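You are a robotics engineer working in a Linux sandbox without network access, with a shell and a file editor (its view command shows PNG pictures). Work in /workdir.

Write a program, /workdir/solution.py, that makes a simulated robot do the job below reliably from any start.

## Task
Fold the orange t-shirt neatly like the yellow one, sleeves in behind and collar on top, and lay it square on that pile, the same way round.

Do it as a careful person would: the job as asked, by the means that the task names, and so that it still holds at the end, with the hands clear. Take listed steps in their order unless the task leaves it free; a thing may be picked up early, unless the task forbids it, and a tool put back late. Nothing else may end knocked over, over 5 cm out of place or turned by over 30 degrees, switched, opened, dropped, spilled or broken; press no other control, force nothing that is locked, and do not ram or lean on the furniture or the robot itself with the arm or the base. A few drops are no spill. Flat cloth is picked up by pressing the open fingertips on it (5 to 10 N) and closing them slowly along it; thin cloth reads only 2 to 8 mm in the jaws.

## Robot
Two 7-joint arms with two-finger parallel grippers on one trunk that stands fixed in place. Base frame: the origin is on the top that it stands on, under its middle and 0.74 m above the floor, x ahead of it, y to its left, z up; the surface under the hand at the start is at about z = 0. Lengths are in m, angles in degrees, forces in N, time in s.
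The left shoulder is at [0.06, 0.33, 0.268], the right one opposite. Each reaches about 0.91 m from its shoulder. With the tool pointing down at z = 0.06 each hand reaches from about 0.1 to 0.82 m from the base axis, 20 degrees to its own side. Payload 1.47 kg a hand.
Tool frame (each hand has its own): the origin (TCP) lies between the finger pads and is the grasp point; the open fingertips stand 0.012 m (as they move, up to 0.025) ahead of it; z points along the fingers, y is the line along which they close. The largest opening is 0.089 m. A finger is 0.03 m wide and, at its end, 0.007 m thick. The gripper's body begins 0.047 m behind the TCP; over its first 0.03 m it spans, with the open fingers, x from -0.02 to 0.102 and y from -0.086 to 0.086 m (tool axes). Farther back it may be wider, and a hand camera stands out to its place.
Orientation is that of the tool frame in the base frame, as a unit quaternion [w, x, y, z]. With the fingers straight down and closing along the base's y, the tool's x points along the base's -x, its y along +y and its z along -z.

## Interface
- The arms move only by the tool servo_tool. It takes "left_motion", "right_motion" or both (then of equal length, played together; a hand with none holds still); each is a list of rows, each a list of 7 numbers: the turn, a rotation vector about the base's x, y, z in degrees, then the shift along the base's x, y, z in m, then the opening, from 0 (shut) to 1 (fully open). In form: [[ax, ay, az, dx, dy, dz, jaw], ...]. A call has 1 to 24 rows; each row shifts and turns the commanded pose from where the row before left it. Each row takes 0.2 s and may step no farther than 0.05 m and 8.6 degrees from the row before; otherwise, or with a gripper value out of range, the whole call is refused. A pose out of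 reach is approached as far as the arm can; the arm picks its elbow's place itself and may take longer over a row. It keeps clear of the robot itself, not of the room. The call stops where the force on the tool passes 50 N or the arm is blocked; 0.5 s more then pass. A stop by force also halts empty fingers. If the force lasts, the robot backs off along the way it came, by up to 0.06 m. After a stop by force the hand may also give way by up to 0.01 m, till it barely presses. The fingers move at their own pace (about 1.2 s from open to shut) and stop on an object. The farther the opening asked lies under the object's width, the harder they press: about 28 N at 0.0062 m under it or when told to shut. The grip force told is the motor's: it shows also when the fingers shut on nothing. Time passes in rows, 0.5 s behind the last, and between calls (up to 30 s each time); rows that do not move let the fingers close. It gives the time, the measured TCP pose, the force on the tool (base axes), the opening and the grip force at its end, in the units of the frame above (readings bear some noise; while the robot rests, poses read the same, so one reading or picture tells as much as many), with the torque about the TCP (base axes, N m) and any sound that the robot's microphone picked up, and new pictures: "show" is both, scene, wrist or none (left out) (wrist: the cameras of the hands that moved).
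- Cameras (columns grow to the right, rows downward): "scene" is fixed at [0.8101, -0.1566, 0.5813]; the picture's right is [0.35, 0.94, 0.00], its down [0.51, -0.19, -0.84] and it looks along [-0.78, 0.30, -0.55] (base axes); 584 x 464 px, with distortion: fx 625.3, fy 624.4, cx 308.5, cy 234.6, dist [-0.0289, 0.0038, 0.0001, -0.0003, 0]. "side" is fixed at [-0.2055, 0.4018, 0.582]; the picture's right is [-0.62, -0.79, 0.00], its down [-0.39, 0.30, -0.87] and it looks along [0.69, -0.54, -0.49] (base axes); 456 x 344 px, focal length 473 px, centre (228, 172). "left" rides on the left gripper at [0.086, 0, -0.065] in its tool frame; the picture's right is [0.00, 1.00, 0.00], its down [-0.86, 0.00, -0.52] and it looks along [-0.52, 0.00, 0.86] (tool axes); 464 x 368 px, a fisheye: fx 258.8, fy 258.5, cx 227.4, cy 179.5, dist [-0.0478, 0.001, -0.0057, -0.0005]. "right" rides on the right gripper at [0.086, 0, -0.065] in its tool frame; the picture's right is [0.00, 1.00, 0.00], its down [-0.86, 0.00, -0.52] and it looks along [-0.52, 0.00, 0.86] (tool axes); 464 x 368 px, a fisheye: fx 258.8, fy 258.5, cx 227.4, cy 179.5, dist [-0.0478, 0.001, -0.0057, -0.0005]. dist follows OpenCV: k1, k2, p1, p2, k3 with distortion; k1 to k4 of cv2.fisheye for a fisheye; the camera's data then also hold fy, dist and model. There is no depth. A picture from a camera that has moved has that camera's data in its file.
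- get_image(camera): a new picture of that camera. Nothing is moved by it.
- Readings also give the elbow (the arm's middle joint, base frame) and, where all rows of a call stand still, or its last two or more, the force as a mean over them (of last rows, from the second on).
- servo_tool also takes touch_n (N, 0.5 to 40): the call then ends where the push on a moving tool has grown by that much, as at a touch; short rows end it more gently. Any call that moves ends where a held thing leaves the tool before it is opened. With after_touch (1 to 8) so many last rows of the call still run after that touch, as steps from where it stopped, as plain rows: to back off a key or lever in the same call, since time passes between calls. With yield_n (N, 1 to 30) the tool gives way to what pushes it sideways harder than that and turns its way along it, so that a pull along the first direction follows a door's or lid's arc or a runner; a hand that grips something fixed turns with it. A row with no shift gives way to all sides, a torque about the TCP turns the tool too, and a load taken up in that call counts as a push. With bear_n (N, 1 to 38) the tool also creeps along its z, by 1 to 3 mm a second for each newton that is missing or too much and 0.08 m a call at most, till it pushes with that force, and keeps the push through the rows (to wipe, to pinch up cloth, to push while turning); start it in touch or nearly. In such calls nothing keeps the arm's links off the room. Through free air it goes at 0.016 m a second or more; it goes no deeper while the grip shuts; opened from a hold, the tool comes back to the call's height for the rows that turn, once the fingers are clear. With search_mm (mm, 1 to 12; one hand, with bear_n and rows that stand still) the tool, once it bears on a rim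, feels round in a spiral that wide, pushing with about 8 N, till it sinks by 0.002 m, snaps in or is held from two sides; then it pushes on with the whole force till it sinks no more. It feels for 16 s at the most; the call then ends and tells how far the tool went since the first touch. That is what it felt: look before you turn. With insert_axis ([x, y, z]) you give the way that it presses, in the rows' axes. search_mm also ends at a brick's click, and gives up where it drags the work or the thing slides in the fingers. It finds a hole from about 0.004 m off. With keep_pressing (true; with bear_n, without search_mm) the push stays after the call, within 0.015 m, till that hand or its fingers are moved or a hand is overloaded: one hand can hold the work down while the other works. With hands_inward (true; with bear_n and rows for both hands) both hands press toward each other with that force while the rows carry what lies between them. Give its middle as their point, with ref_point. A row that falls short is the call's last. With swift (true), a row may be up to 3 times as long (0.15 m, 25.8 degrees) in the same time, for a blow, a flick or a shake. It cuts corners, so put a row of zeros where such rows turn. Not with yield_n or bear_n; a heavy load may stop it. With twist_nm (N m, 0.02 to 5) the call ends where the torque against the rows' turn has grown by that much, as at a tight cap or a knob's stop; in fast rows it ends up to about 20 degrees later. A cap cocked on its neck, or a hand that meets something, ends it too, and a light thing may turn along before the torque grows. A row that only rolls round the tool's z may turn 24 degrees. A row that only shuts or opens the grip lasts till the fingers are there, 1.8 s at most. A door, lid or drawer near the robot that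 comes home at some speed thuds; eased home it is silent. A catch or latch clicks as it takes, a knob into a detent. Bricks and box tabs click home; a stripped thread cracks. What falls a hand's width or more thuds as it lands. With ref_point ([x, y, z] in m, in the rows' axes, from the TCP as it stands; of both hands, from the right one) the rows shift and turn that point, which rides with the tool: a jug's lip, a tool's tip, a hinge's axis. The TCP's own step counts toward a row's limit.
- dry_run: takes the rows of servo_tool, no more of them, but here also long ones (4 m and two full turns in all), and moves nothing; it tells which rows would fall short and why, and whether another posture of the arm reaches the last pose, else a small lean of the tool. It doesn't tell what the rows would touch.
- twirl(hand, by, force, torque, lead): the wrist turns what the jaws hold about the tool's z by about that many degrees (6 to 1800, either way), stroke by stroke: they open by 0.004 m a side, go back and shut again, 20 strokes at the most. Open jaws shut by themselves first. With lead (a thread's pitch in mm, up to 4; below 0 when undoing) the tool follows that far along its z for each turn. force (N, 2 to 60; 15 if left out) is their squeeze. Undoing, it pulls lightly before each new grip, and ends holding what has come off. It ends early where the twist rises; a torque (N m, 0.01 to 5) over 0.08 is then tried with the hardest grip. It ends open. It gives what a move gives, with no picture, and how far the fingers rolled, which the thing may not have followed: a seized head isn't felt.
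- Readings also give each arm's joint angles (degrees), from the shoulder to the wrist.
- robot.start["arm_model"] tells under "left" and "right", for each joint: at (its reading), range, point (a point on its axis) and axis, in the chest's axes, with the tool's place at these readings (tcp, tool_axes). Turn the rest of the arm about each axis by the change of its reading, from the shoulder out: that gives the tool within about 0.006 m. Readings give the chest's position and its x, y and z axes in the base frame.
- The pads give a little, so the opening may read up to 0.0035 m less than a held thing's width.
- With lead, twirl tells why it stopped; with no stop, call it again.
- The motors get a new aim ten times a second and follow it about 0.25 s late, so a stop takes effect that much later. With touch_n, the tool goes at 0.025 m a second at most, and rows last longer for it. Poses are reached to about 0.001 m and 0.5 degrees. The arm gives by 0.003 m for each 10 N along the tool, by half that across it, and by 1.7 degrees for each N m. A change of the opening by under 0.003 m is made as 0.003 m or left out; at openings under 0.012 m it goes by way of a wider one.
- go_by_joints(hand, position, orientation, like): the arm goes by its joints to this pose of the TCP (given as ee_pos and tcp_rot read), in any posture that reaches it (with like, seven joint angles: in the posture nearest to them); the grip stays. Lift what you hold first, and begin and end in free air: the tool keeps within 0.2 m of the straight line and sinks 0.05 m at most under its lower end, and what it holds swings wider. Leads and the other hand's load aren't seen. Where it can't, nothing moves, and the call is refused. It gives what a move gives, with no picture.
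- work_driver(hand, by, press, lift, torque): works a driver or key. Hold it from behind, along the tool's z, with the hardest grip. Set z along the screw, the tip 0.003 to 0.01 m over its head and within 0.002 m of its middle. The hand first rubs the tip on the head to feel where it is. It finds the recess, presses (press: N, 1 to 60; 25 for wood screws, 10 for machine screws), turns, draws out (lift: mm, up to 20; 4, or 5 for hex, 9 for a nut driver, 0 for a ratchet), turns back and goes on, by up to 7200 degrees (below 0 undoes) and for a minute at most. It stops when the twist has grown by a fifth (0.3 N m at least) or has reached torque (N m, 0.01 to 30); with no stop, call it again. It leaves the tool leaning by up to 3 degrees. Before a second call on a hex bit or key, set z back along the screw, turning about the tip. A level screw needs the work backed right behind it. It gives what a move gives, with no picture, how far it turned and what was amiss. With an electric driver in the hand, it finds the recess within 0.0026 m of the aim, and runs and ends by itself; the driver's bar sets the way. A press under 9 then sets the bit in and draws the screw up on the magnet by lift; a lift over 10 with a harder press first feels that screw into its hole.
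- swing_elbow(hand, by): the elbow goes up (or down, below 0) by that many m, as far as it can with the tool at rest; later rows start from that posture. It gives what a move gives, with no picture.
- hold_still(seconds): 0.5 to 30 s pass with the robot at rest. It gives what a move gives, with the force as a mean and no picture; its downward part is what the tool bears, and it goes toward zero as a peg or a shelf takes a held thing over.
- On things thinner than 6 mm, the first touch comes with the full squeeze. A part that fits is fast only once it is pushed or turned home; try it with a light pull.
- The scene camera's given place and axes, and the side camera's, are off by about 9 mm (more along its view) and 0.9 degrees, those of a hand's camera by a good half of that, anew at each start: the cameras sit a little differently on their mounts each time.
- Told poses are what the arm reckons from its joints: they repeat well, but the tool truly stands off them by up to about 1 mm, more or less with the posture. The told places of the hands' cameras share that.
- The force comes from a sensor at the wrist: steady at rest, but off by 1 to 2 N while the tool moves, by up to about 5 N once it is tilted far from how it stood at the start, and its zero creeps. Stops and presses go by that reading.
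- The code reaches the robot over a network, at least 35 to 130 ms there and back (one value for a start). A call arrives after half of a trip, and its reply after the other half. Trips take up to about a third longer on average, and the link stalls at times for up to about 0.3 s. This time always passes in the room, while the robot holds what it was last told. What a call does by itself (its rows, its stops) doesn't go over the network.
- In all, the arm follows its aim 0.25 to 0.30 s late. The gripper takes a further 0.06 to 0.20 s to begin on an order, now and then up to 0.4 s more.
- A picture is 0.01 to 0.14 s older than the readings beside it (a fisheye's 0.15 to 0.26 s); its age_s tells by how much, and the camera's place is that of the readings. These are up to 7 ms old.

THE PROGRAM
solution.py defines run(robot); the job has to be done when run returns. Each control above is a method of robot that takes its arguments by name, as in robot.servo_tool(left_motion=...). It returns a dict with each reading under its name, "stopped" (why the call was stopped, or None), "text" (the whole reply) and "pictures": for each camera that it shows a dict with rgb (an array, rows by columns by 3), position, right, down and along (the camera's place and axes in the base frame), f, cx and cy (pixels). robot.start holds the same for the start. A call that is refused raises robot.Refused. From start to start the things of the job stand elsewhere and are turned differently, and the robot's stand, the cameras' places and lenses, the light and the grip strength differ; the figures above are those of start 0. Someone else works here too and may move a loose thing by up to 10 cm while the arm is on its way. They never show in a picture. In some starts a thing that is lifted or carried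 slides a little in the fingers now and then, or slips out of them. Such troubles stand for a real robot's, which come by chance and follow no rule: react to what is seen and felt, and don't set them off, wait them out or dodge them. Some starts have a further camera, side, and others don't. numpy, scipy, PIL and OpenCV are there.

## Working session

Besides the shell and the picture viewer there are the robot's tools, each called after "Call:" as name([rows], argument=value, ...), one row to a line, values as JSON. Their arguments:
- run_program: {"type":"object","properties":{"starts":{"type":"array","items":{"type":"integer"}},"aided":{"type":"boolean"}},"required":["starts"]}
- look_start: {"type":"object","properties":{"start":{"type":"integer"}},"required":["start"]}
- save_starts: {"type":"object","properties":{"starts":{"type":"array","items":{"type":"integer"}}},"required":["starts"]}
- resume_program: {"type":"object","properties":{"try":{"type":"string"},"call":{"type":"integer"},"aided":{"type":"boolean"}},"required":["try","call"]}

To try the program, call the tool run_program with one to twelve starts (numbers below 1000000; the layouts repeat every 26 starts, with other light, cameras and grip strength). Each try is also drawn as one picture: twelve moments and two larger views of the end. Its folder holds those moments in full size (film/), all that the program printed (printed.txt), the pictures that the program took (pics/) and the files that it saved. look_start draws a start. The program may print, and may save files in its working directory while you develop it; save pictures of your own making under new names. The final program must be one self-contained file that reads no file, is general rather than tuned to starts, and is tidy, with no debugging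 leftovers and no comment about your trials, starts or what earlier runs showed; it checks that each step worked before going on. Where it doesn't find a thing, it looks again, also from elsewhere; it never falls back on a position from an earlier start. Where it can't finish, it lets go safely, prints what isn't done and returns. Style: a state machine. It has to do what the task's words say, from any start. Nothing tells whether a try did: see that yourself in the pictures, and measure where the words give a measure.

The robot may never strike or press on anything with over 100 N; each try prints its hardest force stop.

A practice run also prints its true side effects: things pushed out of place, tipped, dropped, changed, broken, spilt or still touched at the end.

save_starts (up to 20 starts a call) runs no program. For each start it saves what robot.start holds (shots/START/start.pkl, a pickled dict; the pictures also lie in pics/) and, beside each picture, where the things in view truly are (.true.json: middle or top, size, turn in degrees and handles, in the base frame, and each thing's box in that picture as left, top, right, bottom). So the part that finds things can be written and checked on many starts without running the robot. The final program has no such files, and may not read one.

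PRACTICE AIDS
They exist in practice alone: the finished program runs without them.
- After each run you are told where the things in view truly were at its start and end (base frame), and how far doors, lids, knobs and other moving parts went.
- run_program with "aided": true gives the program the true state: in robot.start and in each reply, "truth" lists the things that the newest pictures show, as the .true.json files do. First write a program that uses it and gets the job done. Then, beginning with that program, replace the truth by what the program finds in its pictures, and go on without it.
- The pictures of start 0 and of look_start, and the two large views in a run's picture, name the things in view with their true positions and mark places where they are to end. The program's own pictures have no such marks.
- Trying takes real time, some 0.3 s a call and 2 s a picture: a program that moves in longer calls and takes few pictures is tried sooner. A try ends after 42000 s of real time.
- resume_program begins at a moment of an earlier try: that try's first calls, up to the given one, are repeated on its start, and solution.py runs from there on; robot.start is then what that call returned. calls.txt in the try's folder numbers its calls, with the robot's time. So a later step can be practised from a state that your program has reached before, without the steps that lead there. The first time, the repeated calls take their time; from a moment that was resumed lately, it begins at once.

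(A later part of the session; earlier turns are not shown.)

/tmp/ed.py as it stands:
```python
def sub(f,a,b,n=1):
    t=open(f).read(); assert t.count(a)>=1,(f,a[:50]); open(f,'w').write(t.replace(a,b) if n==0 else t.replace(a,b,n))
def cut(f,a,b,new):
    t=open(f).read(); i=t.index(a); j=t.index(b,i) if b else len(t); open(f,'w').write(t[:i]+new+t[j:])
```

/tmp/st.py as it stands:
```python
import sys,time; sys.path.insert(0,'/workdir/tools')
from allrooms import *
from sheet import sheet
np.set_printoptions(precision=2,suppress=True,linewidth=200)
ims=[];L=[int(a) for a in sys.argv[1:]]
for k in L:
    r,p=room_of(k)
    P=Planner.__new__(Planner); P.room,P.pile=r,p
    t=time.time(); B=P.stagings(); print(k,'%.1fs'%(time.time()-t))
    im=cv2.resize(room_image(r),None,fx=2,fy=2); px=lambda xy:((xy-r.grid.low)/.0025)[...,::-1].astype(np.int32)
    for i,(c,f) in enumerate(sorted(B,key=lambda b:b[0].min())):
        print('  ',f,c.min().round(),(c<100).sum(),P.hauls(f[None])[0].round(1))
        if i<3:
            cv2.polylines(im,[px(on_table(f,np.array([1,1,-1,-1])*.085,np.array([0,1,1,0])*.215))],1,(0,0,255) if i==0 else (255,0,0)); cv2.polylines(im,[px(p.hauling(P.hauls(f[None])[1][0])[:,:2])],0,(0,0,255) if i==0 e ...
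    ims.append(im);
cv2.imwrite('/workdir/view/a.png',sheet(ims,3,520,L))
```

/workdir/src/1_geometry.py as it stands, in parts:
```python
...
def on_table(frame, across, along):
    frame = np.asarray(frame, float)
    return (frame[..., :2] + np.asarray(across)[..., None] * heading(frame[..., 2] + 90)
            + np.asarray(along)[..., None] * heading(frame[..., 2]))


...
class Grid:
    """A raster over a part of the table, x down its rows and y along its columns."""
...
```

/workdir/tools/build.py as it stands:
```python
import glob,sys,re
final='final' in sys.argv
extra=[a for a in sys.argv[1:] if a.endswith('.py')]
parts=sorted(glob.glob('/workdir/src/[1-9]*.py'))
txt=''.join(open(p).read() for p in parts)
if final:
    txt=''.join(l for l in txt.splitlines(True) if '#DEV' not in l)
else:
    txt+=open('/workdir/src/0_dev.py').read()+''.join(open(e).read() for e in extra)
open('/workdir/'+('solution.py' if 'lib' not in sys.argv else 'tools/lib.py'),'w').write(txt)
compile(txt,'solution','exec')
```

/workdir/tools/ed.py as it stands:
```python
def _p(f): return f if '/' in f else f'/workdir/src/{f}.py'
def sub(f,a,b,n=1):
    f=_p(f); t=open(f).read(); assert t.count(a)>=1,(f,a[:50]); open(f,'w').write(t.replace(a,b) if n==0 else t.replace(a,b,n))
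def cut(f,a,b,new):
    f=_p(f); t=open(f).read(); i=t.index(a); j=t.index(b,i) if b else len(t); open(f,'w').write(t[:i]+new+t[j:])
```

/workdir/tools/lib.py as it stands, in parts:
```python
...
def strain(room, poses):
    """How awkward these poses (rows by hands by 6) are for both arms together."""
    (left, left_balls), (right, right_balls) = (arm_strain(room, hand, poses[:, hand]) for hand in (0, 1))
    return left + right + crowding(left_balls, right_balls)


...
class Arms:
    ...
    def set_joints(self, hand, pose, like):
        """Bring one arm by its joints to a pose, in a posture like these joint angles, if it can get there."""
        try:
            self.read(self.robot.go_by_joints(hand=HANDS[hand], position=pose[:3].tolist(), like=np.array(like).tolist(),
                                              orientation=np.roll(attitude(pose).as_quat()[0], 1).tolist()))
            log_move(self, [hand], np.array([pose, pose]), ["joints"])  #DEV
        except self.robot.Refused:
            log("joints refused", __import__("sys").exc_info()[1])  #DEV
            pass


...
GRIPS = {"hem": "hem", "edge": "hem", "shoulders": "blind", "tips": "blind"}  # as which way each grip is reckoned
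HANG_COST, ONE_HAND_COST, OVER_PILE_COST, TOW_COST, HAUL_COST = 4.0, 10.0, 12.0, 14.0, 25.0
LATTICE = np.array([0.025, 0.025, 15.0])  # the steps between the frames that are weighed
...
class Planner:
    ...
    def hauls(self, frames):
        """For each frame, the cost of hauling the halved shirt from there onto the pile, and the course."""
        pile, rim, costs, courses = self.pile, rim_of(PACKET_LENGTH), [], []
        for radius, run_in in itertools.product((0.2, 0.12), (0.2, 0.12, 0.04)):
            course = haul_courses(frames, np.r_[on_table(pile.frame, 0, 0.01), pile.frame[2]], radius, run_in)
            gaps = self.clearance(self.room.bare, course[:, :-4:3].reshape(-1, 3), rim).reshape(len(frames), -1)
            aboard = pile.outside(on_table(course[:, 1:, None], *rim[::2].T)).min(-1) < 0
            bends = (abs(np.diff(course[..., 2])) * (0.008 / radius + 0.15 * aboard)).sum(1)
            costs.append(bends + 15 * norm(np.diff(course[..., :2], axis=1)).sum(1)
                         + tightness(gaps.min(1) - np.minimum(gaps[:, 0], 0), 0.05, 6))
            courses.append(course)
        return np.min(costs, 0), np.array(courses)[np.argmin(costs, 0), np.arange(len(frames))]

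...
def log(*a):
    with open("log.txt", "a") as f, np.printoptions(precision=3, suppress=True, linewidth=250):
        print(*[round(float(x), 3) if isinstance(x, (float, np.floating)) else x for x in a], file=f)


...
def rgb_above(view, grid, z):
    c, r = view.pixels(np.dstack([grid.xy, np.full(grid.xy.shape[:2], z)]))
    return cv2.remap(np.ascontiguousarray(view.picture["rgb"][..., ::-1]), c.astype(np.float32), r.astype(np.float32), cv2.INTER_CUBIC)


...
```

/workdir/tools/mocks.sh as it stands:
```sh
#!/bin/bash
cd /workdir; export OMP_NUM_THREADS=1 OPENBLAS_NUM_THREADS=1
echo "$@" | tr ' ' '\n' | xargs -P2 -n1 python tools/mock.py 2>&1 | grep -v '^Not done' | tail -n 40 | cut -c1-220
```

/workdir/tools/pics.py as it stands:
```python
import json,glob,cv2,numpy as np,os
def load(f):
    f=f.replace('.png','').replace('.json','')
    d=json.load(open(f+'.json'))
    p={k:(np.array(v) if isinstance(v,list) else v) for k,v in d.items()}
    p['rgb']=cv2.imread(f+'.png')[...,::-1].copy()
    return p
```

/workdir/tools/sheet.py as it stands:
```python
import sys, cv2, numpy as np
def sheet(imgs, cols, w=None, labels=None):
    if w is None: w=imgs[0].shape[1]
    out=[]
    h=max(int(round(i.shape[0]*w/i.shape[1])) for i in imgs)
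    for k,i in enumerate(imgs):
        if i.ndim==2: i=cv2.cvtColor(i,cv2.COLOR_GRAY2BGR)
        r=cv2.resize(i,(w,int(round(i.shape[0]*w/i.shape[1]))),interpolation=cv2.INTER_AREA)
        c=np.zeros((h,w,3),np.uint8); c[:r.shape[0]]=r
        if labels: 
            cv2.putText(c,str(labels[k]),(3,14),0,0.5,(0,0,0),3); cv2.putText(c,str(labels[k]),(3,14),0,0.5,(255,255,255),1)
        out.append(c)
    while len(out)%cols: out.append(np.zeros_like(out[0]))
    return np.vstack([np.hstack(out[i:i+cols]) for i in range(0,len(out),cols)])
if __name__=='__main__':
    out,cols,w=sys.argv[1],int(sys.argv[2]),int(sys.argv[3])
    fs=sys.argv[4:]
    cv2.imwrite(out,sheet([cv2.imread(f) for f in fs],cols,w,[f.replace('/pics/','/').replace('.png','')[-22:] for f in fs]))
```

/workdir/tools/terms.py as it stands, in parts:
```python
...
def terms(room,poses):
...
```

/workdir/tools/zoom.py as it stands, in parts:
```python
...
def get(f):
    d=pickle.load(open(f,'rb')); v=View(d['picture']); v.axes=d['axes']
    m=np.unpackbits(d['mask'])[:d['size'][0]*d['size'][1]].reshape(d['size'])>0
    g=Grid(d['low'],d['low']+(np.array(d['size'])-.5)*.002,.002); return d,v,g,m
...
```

View /workdir/view/a.png

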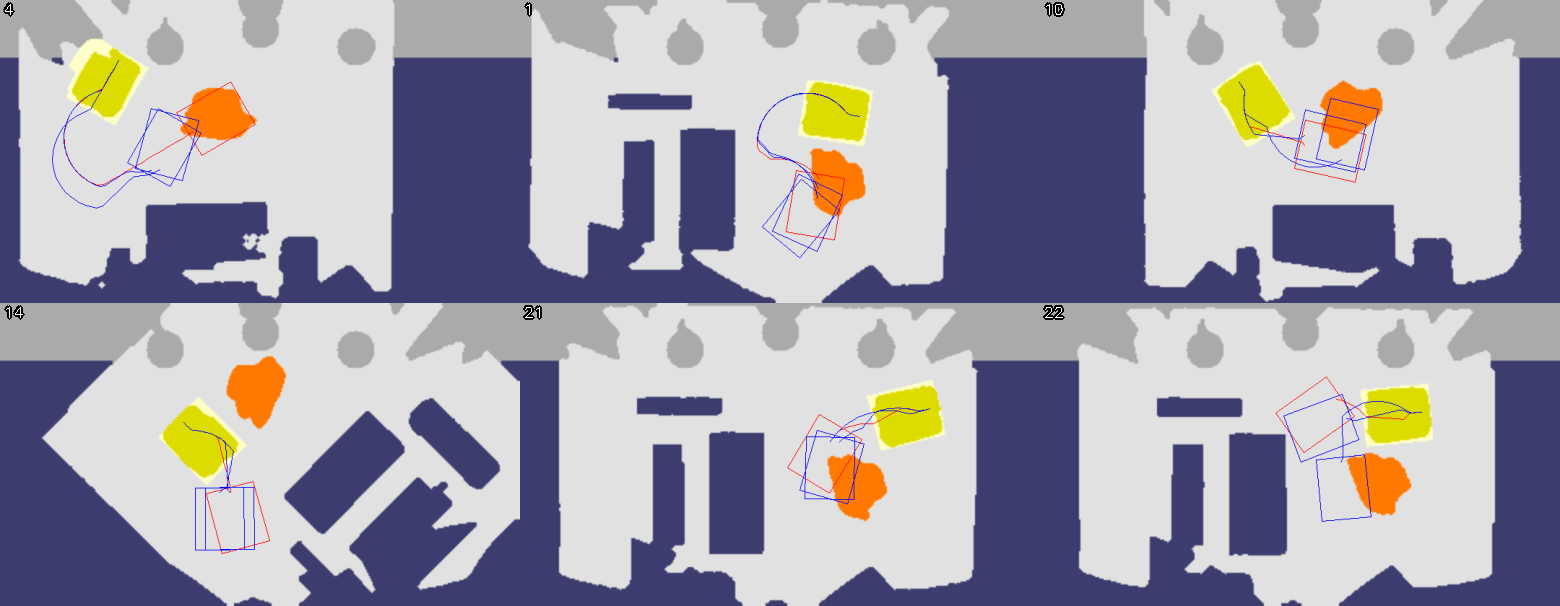

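```bash
cd /workdir && python - <<'E'
import sys; sys.path.insert(0,'/workdir/tools')
from ed import *
sub('6_plan','0.15 * aboard','0.3 * aboard')
sub('6_plan','12.0, 14.0, 25.0','12.0, 14.0, 35.0')
sub('3_arms','''            log("joints refused", __import__("sys").exc_info()[1])  #DEV
            pass
''','''            log("joints refused", __import__("sys").exc_info()[1])  #DEV
            return
''')
E
python tools/build.py lib && python /tmp/st.py 4 | head -5; cat tools/mock.py | head -120; time tools/mocks.sh 0 4 10 1
```

```text
4 1.0s
   [  0.44  -0.35 135.02] 36.0 1 [30.2]
   [  0.51  -0.35 165.02] 38.0 3 [32.5]
   [  0.51  -0.31 165.02] 38.0 3 [34.2]
   [  0.44  -0.35 120.02] 39.0 1 [30.1]
"""kinematic mock with an ideal cloth: python tools/mock.py layouts..."""
import sys,os,time,traceback; sys.path.insert(0,'/workdir/tools')
import lib; from lib import *
from world import world
from pics import load
import glob,pickle
D='/tmp/mock/'+(sys.argv[1] if len(sys.argv)>1 else 'x'); os.makedirs(D,exist_ok=True); os.chdir(D)
G=Grid((-0.4,-1.2),(1.3,1.2),0.002)
PIC=pickle.load(open('/workdir/runs/029_start210/s05_look.pkl','rb'))['picture']
r_,c_=np.indices((368,464)); u=(c_-PIC['cx'])/PIC['f']; v=(r_-PIC['cy'])/PIC['fy']; rd=np.hypot(u,v)+1e-9
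th=np.linspace(0,1.4,300); T=np.interp(rd,th*np.polyval([*PIC['dist'][::-1],1],th**2),th)
RAY=np.dstack([u/rd*np.sin(T),v/rd*np.sin(T),np.cos(T)])
def poly(im,xy,col): cv2.fillPoly(im,[np.round((xy-G.low)/G.cell)[:,::-1].astype(np.int32)],col)
class Mock:
    class Refused(Exception): pass
    def __init__(s,k):
        s.room,s.pile=__import__('allrooms').room_of(k); st=pickle.load(open(f'/workdir/shots/{k}/start.pkl','rb'))
        s.pos=[np.array(st[h+'_ee_pos'],float) for h in HANDS]; s.rot=[Rotation.from_quat(np.roll(st[h+'_tcp_rot'],-1)) for h in HANDS]
        s.j=[st[h+'_joint angles'][-1] for h in HANDS]; s.w=[.089,.089]; s.t=0; s.start=s.reply(); R=s.room
        s.base=np.zeros((*G.xy.shape[:2],3),np.uint8); s.base[:]=(120,140,155)
        s.base[(R.grid.read(R.floor,G.xy)<0)&(R.grid.read(R.low,G.xy)>0)]=(150,140,120); s.base[(abs(G.xy[...,1])>.89)|(G.xy[...,0]>.94)|(G.xy[...,0]<-.1)]=(150,140,120)
        P=s.pile; w=P.width/2; L=P.length
        s.base[R.grid.read(R.low,G.xy)<-.004]=(220,220,220)
        poly(s.base,on_table(P.frame,np.array([w,w,.05,0,-.05,-w,-w]),np.array([0,L-.016,L,L-.015,L,L-.016,0])),(200,170,70))
        s.heap=R.grid.read(R.shirt.astype(float),G.xy)>.5; s.shirt=None; s.worst=0
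    def reply(s,**k):
        d={'stopped':None,'text':'every row is in reach','time_s':s.t,**k}
        for i,h in enumerate(HANDS):
            d.update({h+'_ee_pos':s.pos[i].copy(),h+'_tcp_rot':np.roll(s.rot[i].as_quat(),1),h+'_grip_width':s.w[i],h+'_elbow':s.elbow(i),h+'_contact_force':[0,0,0],h+'_joint angles':[0,0,0,0,0,0,s.j[i]]})
        return d
    def servo_tool(s,swift=False,touch_n=None,bear_n=None,**k):
        for i,h in enumerate(HANDS):
            rows=k.get(h+'_motion',[])
            assert len(rows)<=24
            for r in rows[:2] if touch_n else rows:
                assert norm(np.array(r[3:6]))<=(.15 if swift else .05) and norm(np.array(r[:3]))<=(25.8 if swift else 8.6) and 0<=r[6]<=1,r
                s.pos[i]=s.pos[i]+r[3:6]; s.rot[i]=Rotation.from_rotvec(r[:3],degrees=True)*s.rot[i]; s.w[i]=max(r[6]*.089,.004)
                s.j[i]=wrap((1-2*i)*(bearing(-s.rot[i].apply([1,0,0]))-bearing(s.pos[i][:2]-SHOULDERS[i,:2])-180),s.j[i])
        s.t+=.5+.2*max(len(k.get(h+'_motion',[])) for h in HANDS)
        return s.reply(stopped='touch' if touch_n else None)
    def elbow(s,i):
        a=s.rot[i].apply([0,0,1]); return arm_balls(i,np.array([[*s.pos[i],0,*(unit(a[:2])*np.degrees(np.arccos(min(-a[2],1))))]]))[0][0,-2]
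    def go_by_joints(s,hand,position,orientation,like):
        i=HANDS.index(hand); s.pos[i]=np.array(position); s.rot[i]=Rotation.from_quat(np.roll(orientation,-1)); s.j[i]=like[-1]; s.t+=2; return s.reply()
    def hold_still(s,**k): return s.reply()
    def dry_run(s,**k): return s.reply()
    def get_image(s,camera):
        i=HANDS.index(camera); A=s.rot[i].apply([[0,1,0],[-.857,0,-.515],[-.515,0,.857]]); e=s.pos[i]+s.rot[i].apply(EYE_PLACE)
        im=s.base.copy()
        if s.shirt is None: im[s.heap]=(200,110,60)
        else:
            poly(im,s.shirt,(200,110,60))
            if s.green is not None: poly(im,s.green,(60,100,60))
        d=RAY@A; xy=e[:2]+d[...,:2]*((.012-e[2])/np.minimum(d[...,2],-.01))[...,None]; ix=((xy-G.low)/G.cell).astype(np.float32)
        return s.reply(pictures={camera:{**PIC,'rgb':cv2.remap(im,ix[...,1],ix[...,0],1),'position':e,'right':A[0],'down':A[1],'along':A[2]}})
FLAT=[(.156,0),(.156,.235),(.195,.25),(.2,.3),(.17,.35),(.14,.372),(.061,.403),(.05,.42),(.03,.409)]
def sym(l,r=None): return np.array(l+[(-a,b) for a,b in (r or l)[::-1]])
STRIP=[(.094,0),(.094,.39)]+FLAT[-3:]
def trial(k,face0=1):
    m=Mock(k); j=Job(m); ev=[]; st={'face':face0,'n':0}
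    hang=j.hands.hang
    def put(frame,pts,green=False):
        m.shirt=on_table(frame,*pts.T); m.green=on_table(frame,np.array([.05,.05,-.05,-.05]),np.array([.2,.26,.26,.2])) if green else None
    def h(plans,**kw):
        ch=j.hands.choose; got={}
        def c(*a):
            r=ch(*a); got['p']=r; return r
        j.hands.choose=c
        try: course,name,fr0=hang(plans); s,e=course[[0,-1]]
        finally: j.hands.choose=ch
        worst=strain(j.eyes.room,np.concatenate(got['p'][0])).max()
        way=bearing(e[:2]-s[:2]); ev.append(f'{name[0]}{e[3]:.0f}:{worst:.0f}')
        pk=got['p'][0][0][-1]; st['n']+=1
        if st['n']>1:
            w0=pk[:,:2].mean(0)-m.shirt.mean(0); cr=lambda a,b:np.sign(a[0]*b[1]-a[1]*b[0])
            st['face']*=cr(w0,pk[0,:2]-pk[1,:2])*cr(heading(way),heading(e[3]))
        if st['n']==1: put([*e[:2],way+180],np.array([(.15,0),(.17,.36),(-.13,.37),(-.13,0)]),st['face']<0); return course,name,fr0
        fr=[*(e[:2]+.008*heading(way)),way+180] if name in('hem','edge') else [*(e[:2]-.355*heading(way)),way]
        put(np.array(fr),sym(FLAT),st['face']<0); return course,name,fr0
    j.hands.hang=h
    carry=j.hands.carry; feel=j.hands.feel
    def ca(plans):
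        ch=j.hands.choose; got={}
        def c(*a):
            r=ch(*a); got['p']=r; return r
        j.hands.choose=c
        try: carry(plans)
        finally: j.hands.choose=ch
        P=np.concatenate(got['p'][0]); ev.append('p:%.0f/%.1f'%(strain(j.eyes.room,P).max(),distortion(P).max())); c=got['p'][1][3]; d=bearing((c[0]-c[-1])[:2]); fr=np.r_[c[-1,:2]-.026*heading(d),d]; put(fr,sym([(.094,0),(.094,.229)])); m.green=on_table(fr,np.array([.05,.05,-.05,-.05]),np.array([.01,.07,.07,.01]))
    j.hands.carry=ca; j.hands.feel=lambda p:(feel(p),.042)[1]
    f2=j.hands.fold
    def two(*a,**kw):
        ch=j.hands.choose; got={}
        def c(*a):
            r=ch(*a); got['p']=r; return r
        j.hands.choose=c
        try: f2(*a,**kw)
        finally: j.hands.choose=ch
        n=len(j.folded); ev.append('%s:%.0f'%('ffh'[n],strain(j.eyes.room,np.concatenate(got['p'][0])).max()))
        put(j.piece,[sym(STRIP,FLAT),sym(STRIP),sym([(.094,.2)]+STRIP[1:])][n])
    j.hands.fold=two
    dr=j.hands.drag
    def one(moves,folding=False):
        dr(moves,folding); ev.append('1' if folding else 'fetch')
        if folding:
            u=in_frame(j.fit.frame,moves[0][1][0][:2])[1]; n=len(j.folded)
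            PART=[(.094,0),(.156,.2)]+FLAT[1:]
            put(j.fit.frame,[sym(PART,FLAT),sym(STRIP,PART)][n] if u<.1 else [sym(STRIP,FLAT),sym(STRIP)][n-1])
    j.hands.drag=one
    tw=j.hands.tow
    def tow(o):
        f=tw(o); ev.append('T%.0f'%o[0][0]); r=o[0][1][0]; f0=np.r_[r[:2]-.016*heading(r[3]),r[3]]; m.shirt=on_table(f,*in_frame(f0,m.shirt))
        if m.green is not None: m.green=on_table(f,*in_frame(f0,m.green))
        return f
    j.hands.tow=tow
    lg=lib.log
    def l(*a):
        if a[0]=='SETBACK': ev.append('!'+str(a[1])[:12])
        if a[0]=='verdict': ev.append(a[1][:30])
        if a[0]=='STATE': ev.append('|') if a[1]=='check' else 0
4 1 80s sim 265 t150:0 h150:2 f:1 f:1 h:1 p:1/0.0 T0 | it stands out over the pile; i
The shirt lies folded on the pile.
0 1 86s sim 213 t105:0 h150:0 f:1 f:1 h:1 p:1/0.0 | NEAT
The shirt lies folded on the pile.
1 1 73s sim 329 t105:111 h75:3 h30:5 f:1 1 1 h:130 p:5/0.2 | NEAT
The shirt lies folded on the pile.
10 1 92s sim 298 t165:1 h60:4 f:1 f:2 h:3 !the arms can T17 p:1/0.0 | NEAT
real	2m53.667s
user	5m26.704s
sys	0m1.625s
```

```bash
cd /workdir && sed -n 120,150p tools/mock.py; grep -E "result|verdict|packet|tow" /tmp/mock/4/log.txt | tail -8 | cut -c1-250; cat tools/terms.py
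```

```text
        if a[0]=='STATE': ev.append('|') if a[1]=='check' else 0
        lg(*a)
    lib.log=l; lib.MOST_SETBACKS=3; lib.TIME_LIMIT=450; t=time.time()
    try: j.run()
    except Exception: traceback.print_exc()
    lib.log=lg
    print(k,face0,'%.0fs sim %.0f'%(time.time()-t,m.t),*ev,flush=True)
if __name__=='__main__':
    if os.path.exists('log.txt'): os.remove('log.txt')
    for a in sys.argv[1:]: trial(int(a.strip('u')),-1 if 'u' in a else 1)
  pic 17 packet
hang packet pick [0.337 0.198 0.472 0.12 ] start [ 0.245 -0.285  0.256 75.218  0.078] end [ 0.474 -0.346  0.04  75.218  0.078] (0, 0)
packet [  0.5    -0.353 165.218] 0.187 0.229 1.004 [0.001 0.002 0.001 0.001]
  pic 20 packet
tow 1 [  0.484  -0.349   0.037 165.218] [  0.111  -0.492   0.086 -29.782]
result [-0.004  0.027] 0.0 0.175 0.212 1.004 [0.002 0.002 0.002 0.002] beyond [ 0.015 -0.011 -0.026 -0.003] motif -0.0 0.036 astray 0.0
  pic 21 result
verdict it stands out over the pile; it lies short of the pile's edge [1.05 1.19 0.68 0.17 0.   0.   0.45 0.  ]
import sys; sys.path.insert(0,'/workdir/tools')
from lib import *
def terms(room,poses):
    out={}; B=[]
    for hand in (0,1):
        p=poses[:,hand]; balls,span=arm_balls(hand,p); B.append(balls); low,high=WRIST_RANGE[hand]; o=p[:,:2]-SHOULDERS[hand,:2]; turn=p[:,3]-bearing(o); n=len(HAND_BALLS); h='LR'[hand]
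        out.update({h+'far':UPPER_ARM+FOREARM-.008-span,h+'near':span-LEAST_REACH,h+'rad':norm(o)-np.interp(abs((p[:,4:]*heading(bearing(o)+90)).sum(-1)),(0,15),LEAST_RADIUS),h+'wrist':np.minimum(turn-low,high-turn)/1000,
          h+'post':rod_gap(balls,POST)-.005,h+'othercol':rod_gap(balls,COLUMNS[1-hand])-.005,h+'col':rod_gap(balls[:,:n],COLUMNS[hand])-.005,h+'tall':room.tall_gap(balls,STRAY_RADII)-.005,h+'low':room.low_gap(balls,BARE_RADII)})
    g=ball_gaps(B[0],B[1]); a=len(HAND_BALLS)+1
    out['arms']=g.min((1,2)); out['elbow']=np.minimum(g[:,a:].min((1,2)),g[:,:,a:].min((1,2)))-.015
    return ' '.join(f'{k}@{v.argmin()}={v.min()*1000:.0f}' for k,v in out.items() if v.min()<.006)
```

```bash
cd /workdir && time tools/mocks.sh 14 21u 22 11u
```

```text
The shirt lies folded on the pile.
14 1 69s sim 546 t105:133 h225:112 f:6 !the arms can t75:106 h-45:2 h120:2 f:7 f:0 h:5 p:4/0.3 | NEAT
The shirt lies folded on the pile.
21 -1 77s sim 271 t105:1 h105:1 f:2 f:6 h:3 p:122/0.2 | NEAT
The shirt lies folded on the pile.
22 1 53s sim 351 t105:2 h15:3 1 1 1 1 h:8 T22 p:3/0.2 | NEAT
11 -1 84s sim 284 t-0:4 h75:1 f:1 1 1 h:2 p:1/0.0 | its size is not the pile's
real	2m41.519s
user	4m38.870s
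sys	0m1.418s
```

```bash
cd /workdir && python - <<'E'
import sys; sys.path.insert(0,'/workdir/tools')
from ed import *
sub('/workdir/tools/mock.py',"    hang=j.hands.hang\n","""    hang=j.hands.hang
    ch0=j.hands.choose
    def ch1(*a,**k):
        r=ch0(*a,**k); P=np.concatenate(r[0])
        if strain(j.eyes.room,P).max()>=100: ev.append('['+__import__('terms').terms(j.eyes.room,P)+']')
        return r
    j.hands.choose=ch1
""")
E
sed -i 's/cut -c1-220/cut -c1-500/' tools/mocks.sh; time tools/mocks.sh 14 1 21u
```

```text
The shirt lies folded on the pile.
14 1 68s sim 546 [Rlow@35=-3] t105:133 [Lnear@31=-2 Lpost@32=6 Rtall@33=-3] h225:112 f:6 !the arms can [Rpost@5=-1 Rlow@35=1] t75:106 h-45:2 h120:2 f:7 f:0 h:5 p:4/0.3 | NEAT
The shirt lies folded on the pile.
1 1 71s sim 329 [Llow@35=-1] t105:111 h75:3 h30:5 f:1 1 1 [Rtall@2=-2 Rlow@15=-3] h:130 p:5/0.2 | NEAT
The shirt lies folded on the pile.
21 -1 75s sim 271 t105:1 h105:1 f:2 f:6 h:3 [Rlow@26=-2] p:122/0.2 | NEAT
real	2m24.880s
user	3m33.410s
sys	0m1.078s
```

```bash
cd /workdir && cat src/5_shirt.py | sed -n 1,215p
```

```text
# ------------------------------------------------------------------------ the shape of the shirt

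# The flat shirt, across and along from the middle of its hem. Only the half to the left is listed.
BODY_HALF, BODY_LENGTH = 0.156, 0.42
EDGES = {"hem": [(0, 0), (BODY_HALF, 0)],
         "side": [(BODY_HALF, 0), (BODY_HALF, 0.22)],
         "shoulder": [(0.143, 0.372), (0.062, 0.403)],
         "neck": [(0.062, 0.403), (0.05, BODY_LENGTH), (0.03, 0.409), (0, 0.405)]}
BODY = [(BODY_HALF, 0), (BODY_HALF, 0.366), (0.062, 0.403), (0.05, BODY_LENGTH), (0.03, 0.409)]
SLEEVE = [(BODY_HALF, 0.2), (0.255, 0.2), (0.255, 0.33), (BODY_HALF, 0.38)]  # wherever it may droop to


def outline():
    """Points along the edges that a flat shirt shows, with their outward normals and names."""
    points, normals, names = [], [], []
    for (name, corners), side in itertools.product(EDGES.items(), (1, -1)):
        for a, b in zip(np.array(corners), np.array(corners[1:])):
            count = int(round(norm(b - a) / 0.011))
            points += [(a + (b - a) * (k + 0.5) / count) * [side, 1] for k in range(count)]
            normals += [unit(b - a)[::-1] * [side, -1]] * count
            names += [name + "+-"[side < 0]] * count
    return np.array(points), np.array(normals), np.array(names)


class Pattern:
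    grid = Grid((-0.4, -0.2), (0.4, 0.6), 0.004)
    points, normals, names = outline()

    def __init__(self):
        self.body = self.grid.distance(self.filled([BODY + [(-a, b) for a, b in BODY[::-1]]]))
        self.sleeves = self.grid.distance(self.filled([SLEEVE, [(-a, b) for a, b in SLEEVE]]))
        self.whole = np.minimum(self.body, self.sleeves)
        self.area = (self.body < 0).sum() * self.grid.cell ** 2

    def filled(self, polygons):
        image = np.zeros(self.grid.xy.shape[:2], np.uint8)
        for corners in polygons:
            cells = np.round((np.array(corners) - self.grid.low) / self.grid.cell)
            cv2.fillPoly(image, [cells[:, ::-1].astype(np.int32)], 1)
        return image > 0


PATTERN = Pattern()


class Outline:
    """The shirt as seen from above."""

    def __init__(self, grid, mask, colours):
        self.grid, self.mask = grid, mask
        self.cells = grid.xy[mask]
        self.middle = self.cells.mean(0)
        self.area = len(self.cells) * grid.cell ** 2
        self.print_cells = grid.xy[mask & grid.opened(colours.green, 0.003)]
        self.yellow_cells = grid.xy[~mask & grid.opened(colours.yellow, 0.005)]
        self.shows_print = len(self.print_cells) * grid.cell ** 2 > 4e-4
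        self.face = -1 if self.shows_print else 1
        self.depth = grid.distance(mask)
        self.slope = unit(np.stack(np.gradient(cv2.GaussianBlur(self.depth, (0, 0), 0.004 / grid.cell)), -1))
        self.rim = self.cells[self.depth[mask] > -grid.cell]

    def matches(self, frames, slack, scale=(1, 1)):
        """For each frame and each point of the pattern's edges, how well the outline follows it."""
        frames = np.atleast_2d(frames)[:, None]
        xy = on_table(frames, *(PATTERN.points * scale).T)
        normals = on_table(frames * [0, 0, 1], *PATTERN.normals.T)
        facing = sum(self.grid.read(self.slope[..., k], xy) * normals[..., k] for k in (0, 1))
        return np.exp(-(self.grid.read(self.depth, xy) / slack) ** 2) * np.clip(facing, 0, 1) ** 4

    def score(self, frames, slack, scale=(1, 1), folded=()):
        """How well the pattern's edges show, but for its folded sides, less the share of cloth that lies off it."""
        cells = self.cells[::len(self.cells) // 211 + 1]
        places = np.stack(in_frame(np.atleast_2d(frames)[:, None], cells), -1) / scale
        outside = np.clip(PATTERN.grid.read(PATTERN.whole, places) / 0.015, 0, 1).mean(-1)
        showing = (np.outer(folded, PATTERN.points[:, 0]) < 0.07).all(0)
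        return self.matches(frames, slack, scale)[:, showing].mean(-1) - 1.5 * outside

    def refined(self, frame, scale=(1, 1), folded=()):
        """The best fit near a frame; as the cloth may be a little stretched or gathered, its scale may vary."""
        def varied(step):
            return frame + step[:3] * (0.01, 0.01, 3.0), np.clip(scale + 0.02 * step[3:], (0.94, 0.92), (1.04, 1.06))

        def misfit(step):
            moved, scaled = varied(step)
            return (0.05 if folded else 0.002) * (step[3:] ** 2).sum() - self.score(moved, 0.012, scaled, folded)[0]

        found = optimize.minimize(misfit, np.zeros(5), method="Nelder-Mead",
                                  options={"initial_simplex": np.r_[np.zeros((1, 5)), np.eye(5)], "xatol": 0.05})
        return Fit(self, *varied(found.x), -found.fun)

    def fit(self, expected=None):
        """The pattern as it best covers the outline; a fit in about the expected direction is favoured."""
        def favour(direction):
            return 0.2 * (expected is not None and abs(wrap(direction - expected)) < 45)

        shifts = np.mgrid[-0.06:0.061:0.015, -0.06:0.061:0.015].reshape(2, -1).T
        rough = []
        for direction in range(0, 360, 6):
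            frames = np.c_[self.middle + shifts - 0.215 * heading(direction), np.full(len(shifts), direction)]
            scores = self.score(frames, 0.018) + favour(direction)
            rough.append((scores.max(), *frames[np.argmax(scores)]))
        rough = np.array(rough)
        peaks = rough[(rough[:, 0] >= np.roll(rough[:, 0], 1)) & (rough[:, 0] >= np.roll(rough[:, 0], -1))]
        fits = [self.refined(peak[1:]) for peak in peaks[np.argsort(-peaks[:, 0])[:3]]]
        return max(fits, key=lambda fit: fit.score + favour(fit.frame[2]))

    def tip(self, direction, cells=None):
        """The farthest point of the outline in a direction."""
        cells = self.rim if cells is None else cells
        far = cells @ unit(np.asarray(direction))
        return cells[far > far.max() - 0.003].mean(0)

    def inside(self, xy, depth, within=0.03):
        """The nearest place to xy that lies so deep in the cloth."""
        for wanted in (depth, 0.6 * depth, 0):
            cells = self.cells[self.depth[self.mask] <= -wanted]
            if len(cells) and (norm(cells - xy).min() < within + wanted or not wanted):
                return cells[np.argmin(norm(cells - xy))]

    def reach(self, frame, side, low, high):
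        """How far the cloth reaches out to this side of the frame, between two places along it."""
        across, along = in_frame(frame, self.rim)
        return (side * across)[(along > low) & (along < high)].max(initial=0) + self.grid.cell / 2

    def begins(self, frame, place):
        """How far along the frame the cloth begins, at this place across it."""
        across, along = in_frame(frame, self.rim)
        near = (abs(across - place) < 0.006) & (along < 0.03)
        return np.median(along[near]) - self.grid.cell / 2 if near.any() else 0.0

    def notches(self):
        """The cells that lie in the hollows of the outline."""
        hull = np.zeros(self.mask.shape, np.uint8)
        cv2.fillConvexPoly(hull, cv2.convexHull(np.argwhere(self.mask)[:, ::-1].astype(np.int32)), 1)
        return self.grid.xy[(hull > 0) & (self.depth > 0.002)]

    def edges(self):
        """Straight stretches of the outline that begin at a corner: their two ends, and how unlike the hem each is."""
        contour = max(cv2.findContours(self.mask.astype(np.uint8), cv2.RETR_EXTERNAL, cv2.CHAIN_APPROX_NONE)[0], key=len)
        ring = ndimage.gaussian_filter1d(self.grid.xy[contour[:, 0, 1], contour[:, 0, 0]], 1.5, axis=0, mode="wrap")
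        run = np.r_[0, np.cumsum(norm(np.diff(ring, axis=0)))]
        ring = np.stack([np.interp(np.arange(0, run[-1], 0.004), run, part) for part in ring.T], -1)
        bend = wrap(bearing(np.roll(ring, -10, 0) - ring) - bearing(ring - np.roll(ring, 10, 0)))
        bend *= np.sign(bend.sum())
        is_corner = (bend > 35) & (bend == ndimage.maximum_filter1d(bend, 15, mode="wrap"))
        for first, way in itertools.product(np.flatnonzero(is_corner), (1, -1)):
            onward = (first + way * np.arange(90)) % len(ring)
            stretch, found = ring[onward] - ring[first], []
            for last in np.flatnonzero(norm(stretch) > 0.17):
                crooked = abs(in_frame([0, 0, bearing(stretch[last])], stretch[:last])[0]).max()
                askew = abs(bend[first] - 90) + (abs(bend[onward[last]] - 90) if is_corner[onward[last]] else 90)
                found.append((220 * crooked + 0.06 * askew + 70 * abs(norm(stretch[last]) - 2 * BODY_HALF), onward[last]))
            if found:
                yield ring[first], ring[min(found)[1]], min(found)[0]

    def corners(self):
        """The tips that stand out from the outline."""
        hull = cv2.approxPolyDP(cv2.convexHull(self.rim.astype(np.float32)), 0.012, True)
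        return hull[:, 0].astype(float)


class Fit:
    """The pattern laid over an outline, and how well its parts agree."""

    def __init__(self, shape, frame, scale, score):
        self.frame, self.scale, self.score = frame, scale, score
        matches = shape.matches(frame, 0.012, scale)[0]
        self.parts = {name: matches[PATTERN.names == name].mean() for name in set(PATTERN.names)}
        places = np.stack(in_frame(frame, shape.cells), -1) / scale
        body = PATTERN.grid.read(PATTERN.body, places)
        self.cover = (body < 0).sum() * shape.grid.cell ** 2 / (PATTERN.area * np.prod(scale))
        sleeve = (body > 0.006) & (PATTERN.grid.read(PATTERN.sleeves, places) < 0)
        self.sleeves = [(sleeve & (side * places[:, 0] > 0)).sum() * shape.grid.cell ** 2 for side in (1, -1)]

    def is_flat(self, tries):
        """Whether the shirt is spread well enough; the more tries it has taken, the less is asked."""
        return (self.score > max(0.83 - 0.02 * tries, 0.74) and self.cover > 0.95
                and self.scale[1] > max(0.99 - 0.012 * tries, 0.96) and (tries > 1 or min(self.sleeves) > 4e-4))

    def shows_hem(self):
        least = np.interp(self.score, (0.5, 0.75), (0.65, 0.35))
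        return self.score > 0.45 and all(self.parts["hem" + side] > least and self.parts["side" + side] > 0.3 for side in "+-")

    def shows_shoulders(self):
        return self.score > 0.6 and self.cover > 0.85 and min(self.parts["shoulder" + side] for side in "+-") > 0.4


class Box:
    """The rectangle that a folded shape fills. Its frame lies in the middle of the near end."""

    def __init__(self, shape, direction, spread=15):
        rim = shape.rim - shape.middle
        normals = np.stack([shape.grid.read(shape.slope[..., k], shape.rim) for k in (0, 1)], -1)

        def sides(angle):
            ways = heading(angle + np.array([0, 90, 180, 270]))
            reach, facing = rim @ ways.T, normals @ ways.T > 0.8
            edges = np.array([np.median(r[f]) if f.any() else r.max() for r, f in zip(reach.T, facing.T)])
            return edges + shape.grid.cell / 2, reach - edges

        angle = min(direction + np.arange(-spread, spread + 0.1, 0.5), key=lambda a: abs(sides(a)[1].max(1)).mean())
        (far, left, near, right), beyond = sides(angle)
        self.frame = np.r_[on_table([*shape.middle, angle], (left - right) / 2, -near), angle]
        self.width, self.length = left + right, far + near
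        self.middle = on_table(self.frame, 0, self.length / 2)
        self.proud = beyond.max(0)  # how far anything stands out at the far end, left, near end and right
        self.fill = shape.area / (self.width * self.length)

    def bounds(self):
        """Frame, width and length of the rectangle that takes in all that stands out."""
        far, left, near, right = self.proud
        return (np.r_[on_table(self.frame, (left - right) / 2, -near), self.frame[2]],
                self.width + left + right, self.length + far + near)
```

```bash
cd /workdir && grep -E "^(fit|hang|SETBACK|verdict|STATE (shift|fetch))" runs/031_start245/log.txt | awk '{ if ($1=="fit") print substr($0,1,135); else if ($1=="hang") print "   ->",$2; else print substr($0,1,60)}' | tail -n 75; cat tools/story.py
```

```text
fit [ 0.249  0.209 91.212] [0.993 0.988] 0.243 0.288 [0. 0.] print False [0.  0.5 0.  0.  0.  0.  0.  0.9] foldcost 300.0
   -> tips
fit [  0.478   0.263 158.213] [0.98  0.953] 0.599 0.855 [18.52  0.  ] print True [0.7 0.9 0.  0.  0.  0.3 0.8 0.9] foldcost 41.005
   -> hem
fit [  0.399   0.162 253.877] [0.941 0.959] 0.777 0.966 [42.6  31.88] print False [0.9 0.9 0.7 0.4 1.  0.4 0.9 0.8] foldcost 300.0
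   -> hem
fit [  0.536   0.094 149.929] [1.007 1.028] 0.931 0.981 [48.   30.24] print False [0.9 0.9 0.9 0.7 1.  1.  1.  1. ] foldcost 20.015
SETBACK the fingers caught no cloth 
   -> packet
verdict it stands out over the pile; its size is not the pil
fit [  0.11   -0.069 351.076] [0.98  0.988] 0.279 0.336 [0. 0.] print True [0.8 0.1 0.  0.  0.  0.  0.8 0. ] foldcost 300.0
   -> tips
SETBACK a hand fell short 
fit [  0.482   0.196 162.363] [1.    0.984] 0.221 0.258 [0. 0.] print True [0.  0.3 0.  0.  0.  0.  0.  0.9] foldcost 37.659
   -> tips
fit [ 0.358  0.408 24.255] [1.04  0.977] 0.292 0.525 [0. 0.] print False [0.3 0.2 0.  0.  0.  0.  0.7 0.5] foldcost 300.0
   -> edge
fit [  0.43    0.513 253.388] [0.946 0.991] 0.592 0.922 [57.08 64.8 ] print True [0.5 0.  0.8 0.4 1.  0.8 0.9 0.6] foldcost 240.668
   -> tips
SETBACK a hand fell short 
fit [  0.535   0.168 171.345] [0.992 0.984] 0.248 0.308 [0. 0.] print True [0.  0.4 0.  0.  0.  0.2 0.  0.8] foldcost 28.907
   -> edge
fit [ 0.353  0.106 60.739] [0.94  1.002] 0.346 0.553 [0. 0.] print True [0.7 0.6 0.  0.  0.  0.  0.8 0.1] foldcost 166.128
   -> edge
fit [  0.2     0.274 351.284] [0.959 1.014] 0.55 0.838 [ 0.   65.52] print False [0.7 0.9 0.  0.3 0.  1.  0.2 0.9] foldcost 65.292
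   -> tips
fit [ 0.323  0.175 80.187] [1.012 0.991] 0.318 0.67 [43.92  9.8 ] print False [0.2 0.9 0.  0.  0.  0.  0.2 0.6] foldcost 35.638
   -> edge
fit [ 0.174  0.246 29.036] [0.998 1.002] 0.405 0.773 [ 0. 38.] print True [0.7 0.4 0.  0.5 0.  1.  0.6 0. ] foldcost 63.986
   -> edge
fit [  0.355   0.421 272.118] [0.94  0.936] 0.579 0.923 [75.68 40.48] print True [0.7 0.8 0.8 0.4 1.  0.8 0.3 0.5] foldcost 300.0
   -> hem
fit [0.191 0.307 3.075] [0.94  1.052] 0.61 0.93 [ 9.16 34.56] print True [0.7 0.5 0.7 0.8 0.9 0.9 0.6 0.4] foldcost 53.105
   -> hem
fit [  0.575   0.357 188.545] [0.965 1.049] 0.391 0.831 [4.72 7.6 ] print False [0.6 0.2 0.4 0.5 0.9 0.3 0.6 0. ] foldcost 25.393
   -> tips
fit [ 0.37   0.299 64.387] [1.04  0.992] 0.15 0.414 [ 0.   22.12] print False [0.4 0.2 0.  0.  0.  0.  0.3 0.2] foldcost 62.028
   -> edge
fit [ 0.367  0.054 90.821] [1.002 0.964] 0.656 0.942 [64.76 65.48] print True [0.4 0.5 0.7 0.9 0.9 0.9 0.5 0.9] foldcost 57.936
   -> tips
fit [ 0.362  0.228 98.284] [1.027 0.996] 0.309 0.543 [ 9.16 22.8 ] print True [0.9 0.3 0.  0.  0.  0.  0.5 0.3] foldcost 32.053
   -> edge
fit [  0.562   0.143 152.077] [0.955 1.039] 0.456 0.839 [4.8 0. ] print True [0.9 0.5 0.3 0.4 0.7 0.4 0.5 0.2] foldcost 38.505
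   -> edge
fit [  0.591   0.215 166.299] [0.962 1.06 ] 0.772 0.967 [ 4.32 54.64] print False [0.9 0.8 0.7 0.5 0.6 0.9 0.8 0.9] foldcost 29.689
   -> hem
fit [  0.565   0.223 164.665] [0.94  1.053] 0.569 0.863 [ 0.   41.52] print False [0.7 1.  0.6 0.5 0.4 0.7 0.  1. ] foldcost 23.943
   -> edge
fit [  0.367   0.524 292.316] [0.962 0.962] 0.481 0.847 [0. 0.] print True [0.4 0.6 0.6 0.3 0.  0.7 0.4 0.7] foldcost 146.865
   -> edge
fit [ 0.375  0.003 81.587] [0.973 0.92 ] 0.417 0.84 [0.8 0. ] print False [0.  0.7 0.7 0.2 0.1 0.5 0.2 0.9] foldcost 300.0
   -> edge
fit [  0.575   0.217 161.972] [1.013 0.979] 0.611 0.855 [0. 0.] print True [1.  0.8 0.  0.  0.  0.3 0.8 0.9] foldcost 25.369
   -> hem
fit [ 0.526 -0.283 94.834] [0.951 0.92 ] 0.649 0.892 [0. 0.] print False [0.6 0.8 0.7 0.3 0.4 0.2 0.9 1. ] foldcost 143.781
   -> hem
fit [  0.381   0.474 275.43 ] [1.011 0.93 ] 0.689 0.895 [0. 0.] print False [0.9 0.9 0.7 0.4 0.3 0.1 0.9 0.8] foldcost 50.085
   -> hem
SETBACK the cloth slipped from the fingers 
fit [  0.473  -0.246 101.991] [0.976 0.976] 0.24 0.451 [0. 0.] print True [0.  0.  0.6 0.3 0.5 0.  0.7 0. ] foldcost 300.0
   -> tips
fit [  0.282   0.47  344.582] [1.012 1.015] 0.313 0.623 [0. 0.] print True [0.3 0.9 0.  0.  0.  0.3 0.1 0.6] foldcost 300.0
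   -> edge
fit [ 0.172  0.29  17.239] [1.003 1.023] 0.749 0.967 [20.28 65.64] print False [0.7 0.9 0.6 0.6 0.4 1.  0.8 0.9] foldcost 61.949
   -> hem
SETBACK a hand fell short 
fit [  0.453   0.076 228.824] [0.948 0.962] 0.74 0.966 [19.56 44.52] print False [0.9 0.9 0.6 0.4 0.5 0.7 0.9 0.7] foldcost 300.0
   -> hem
fit [  0.531   0.093 148.609] [0.998 1.001] 0.873 0.974 [30.24 31.8 ] print False [0.9 0.9 0.8 0.7 0.8 1.  0.9 0.8] foldcost 19.243
   -> packet
verdict NEAT [0.25 0.55 0.4  0.48 0.5  0.   0.38 0.  ]
"""story.py RUN start [first last] : all looks of a try with the picks drawn"""
import sys,glob,re; sys.path.insert(0,'/workdir/tools')
from zoom import *
run,s=sys.argv[1:3]; d=f'/workdir/runs/{run}_start{s}'; ims=[];L=[]; cur=None; items=[]
for l in open(d+'/log.txt'):
    m=re.match(r'  pic (\d+) look',l)
    if m: items.append([int(m[1]),'',None])
    m=re.match(r'hang ([a-z]+) pick \[([^]]*)\]',l)
    if m and m[1]!='packet': items[-1][1:]=[m[1],np.array(m[2].split(),float).reshape(2,2)]
    if l.startswith('SETBACK') and items: items[-1][1]+='!'
a,b=(int(x) for x in sys.argv[3:5]) if len(sys.argv)>4 else (0,99)
w=int(sys.argv[5]) if len(sys.argv)>5 else 222
for n,g,pk in items[a:b]:
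    D,v,G,m=get(d+'/s%02d_look.pkl'%n); c=G.xy[m].mean(0); h=.28; gr=Grid(c-h,c+h,2*h/w); im=rgb_above(v,gr,D['z'])[:w,:w]
    im=np.clip((im/np.percentile(im[...,2],90))**1.3*220,0,255).astype(np.uint8)
    for p in ([] if pk is None else pk): cv2.circle(im,tuple(int(x) for x in ((p-gr.low)/gr.cell)[::-1]),4,(255,0,255),2)
    ims.append(im);L.append(f'{n} {g}')
cv2.imwrite('/workdir/view/a.png',sheet(ims,1560//w,w,L))
```

```bash
cd /workdir && cat tools/zoom.py | head -30; cat > /tmp/len.py <<'E'
import sys,glob,re; sys.path.insert(0,'/workdir/tools')
from zoom import *
ims=[];L=[]; tot=0; strict=0
for d in sorted(glob.glob('/workdir/runs/031_start*')+glob.glob('/workdir/runs/029_start*')):
    items=[]
    for l in open(d+'/log.txt'):
        m=re.match(r'  pic (\d+) look',l)
        if m: items.append([int(m[1]),'',None])
        m=re.match(r'fit \[([^]]*)\] \[([^]]*)\] (\S+) (\S+) \[[^]]*\] print \S+ \[([^]]*)\]',l)
        if m: items[-1][2]=[np.array(x.split(),float) for x in m.groups()]
        m=re.match(r'hang ([a-z]+) pick',l)
        if m and m[1]!='packet': items[-1][1]=m[1]
    for n,g,f in items:
        if f is None: continue
        fr,sc,(score,),(cover,),p=f; tot+=1
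        least=np.interp(score,(.5,.75),(.65,.35))
        if score>.45 and p[:2].min()>least-.05 and p[6:].min()>.3-.05 and g in('hem',''): strict+=1; continue
        if not(score>.42 and p[:2].mean()>.4): continue
        D,v,G,m=get(d+'/s%02d_look.pkl'%n); c=G.xy[m].mean(0); h=.29; w=172; gr=Grid(c-h,c+h,2*h/w); im=rgb_above(v,gr,D['z'])[:w,:w]
        im=np.clip((im/np.percentile(im[...,2],90))**1.3*220,0,255).astype(np.uint8)
        for q in on_table(fr,np.array([.14,-.14])*sc[0],0): cv2.circle(im,tuple(int(x) for x in ((q-gr.low)/gr.cell)[::-1]),3,(255,0,255),2)
        ims.append((score,im,'%.2f h%d%d s%d%d %s'%(score,*np.minimum(p[[0,1,6,7]]*10,9),g[:1])))
ims.sort(key=lambda x:-x[0]); print(tot,strict,len(ims))
cv2.imwrite('/workdir/view/a.png',sheet([i[1] for i in ims[:45]],9,172,[i[2] for i in ims[:45]]))
E
python /tmp/len.py
```

```text
"""zoom.py RUN pattern size half starts: high-res top views from the stashed pictures"""
import sys,glob,pickle; sys.path.insert(0,'/workdir/tools')
from lib import *
from sheet import sheet
def get(f):
    d=pickle.load(open(f,'rb')); v=View(d['picture']); v.axes=d['axes']
    m=np.unpackbits(d['mask'])[:d['size'][0]*d['size'][1]].reshape(d['size'])>0
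    g=Grid(d['low'],d['low']+(np.array(d['size'])-.5)*.002,.002); return d,v,g,m
if __name__=='__main__':
    run,pat,w,h=sys.argv[1],sys.argv[2],int(sys.argv[3]),float(sys.argv[4]); ims=[];L=[]
    for dd in sorted(glob.glob(f'/workdir/runs/{run}_start*'),key=lambda d:int(d.split('start')[1])):
        s=dd.split('start')[1]
        if len(sys.argv)>5 and s not in sys.argv[5:]: continue
        for p in pat.split('|'):
          for f in sorted(glob.glob(dd+f'/s*_{p}.pkl'),key=lambda f:int(f.split('/s')[-1].split('_')[0]))[-3:]:
            d,v,g,m=get(f); c=g.xy[m].mean(0); fr=d['pile']['frame'] if p=='result' else d['frame'] if 'frame' in d else d['fit'][0]
            if p=='result': c=on_table(d['pile']['frame'],0,d['pile']['length']/2)
            a=np.linspace(h,-h,w); xy=on_table([*c,fr[2]],*np.meshgrid(a,a))
            cc,r=v.pixels(np.dstack([xy,np.full((w,w),d['z'])])); im=cv2.remap(np.ascontiguousarray(d['picture']['rgb'][...,::-1]),cc.astype(np.float32),r.astype(np.float32),cv2.INTER_CUBIC)
            im=np.clip(im*(200/np.percentile(im[...,2],90)),0,255).astype(np.uint8)
            if p=='result':
                k=w/2/h; cv2.rectangle(im,(int(w/2-.0945*k),int(w/2-.1145*k)),(int(w/2+.0945*k),int(w/2+.1145*k)),(255,0,0),1)
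            ims.append(im); L.append(s+' '+p)
    cv2.imwrite('/workdir/view/a.png',sheet(ims,1560//w,w,L))
321 126 60
```

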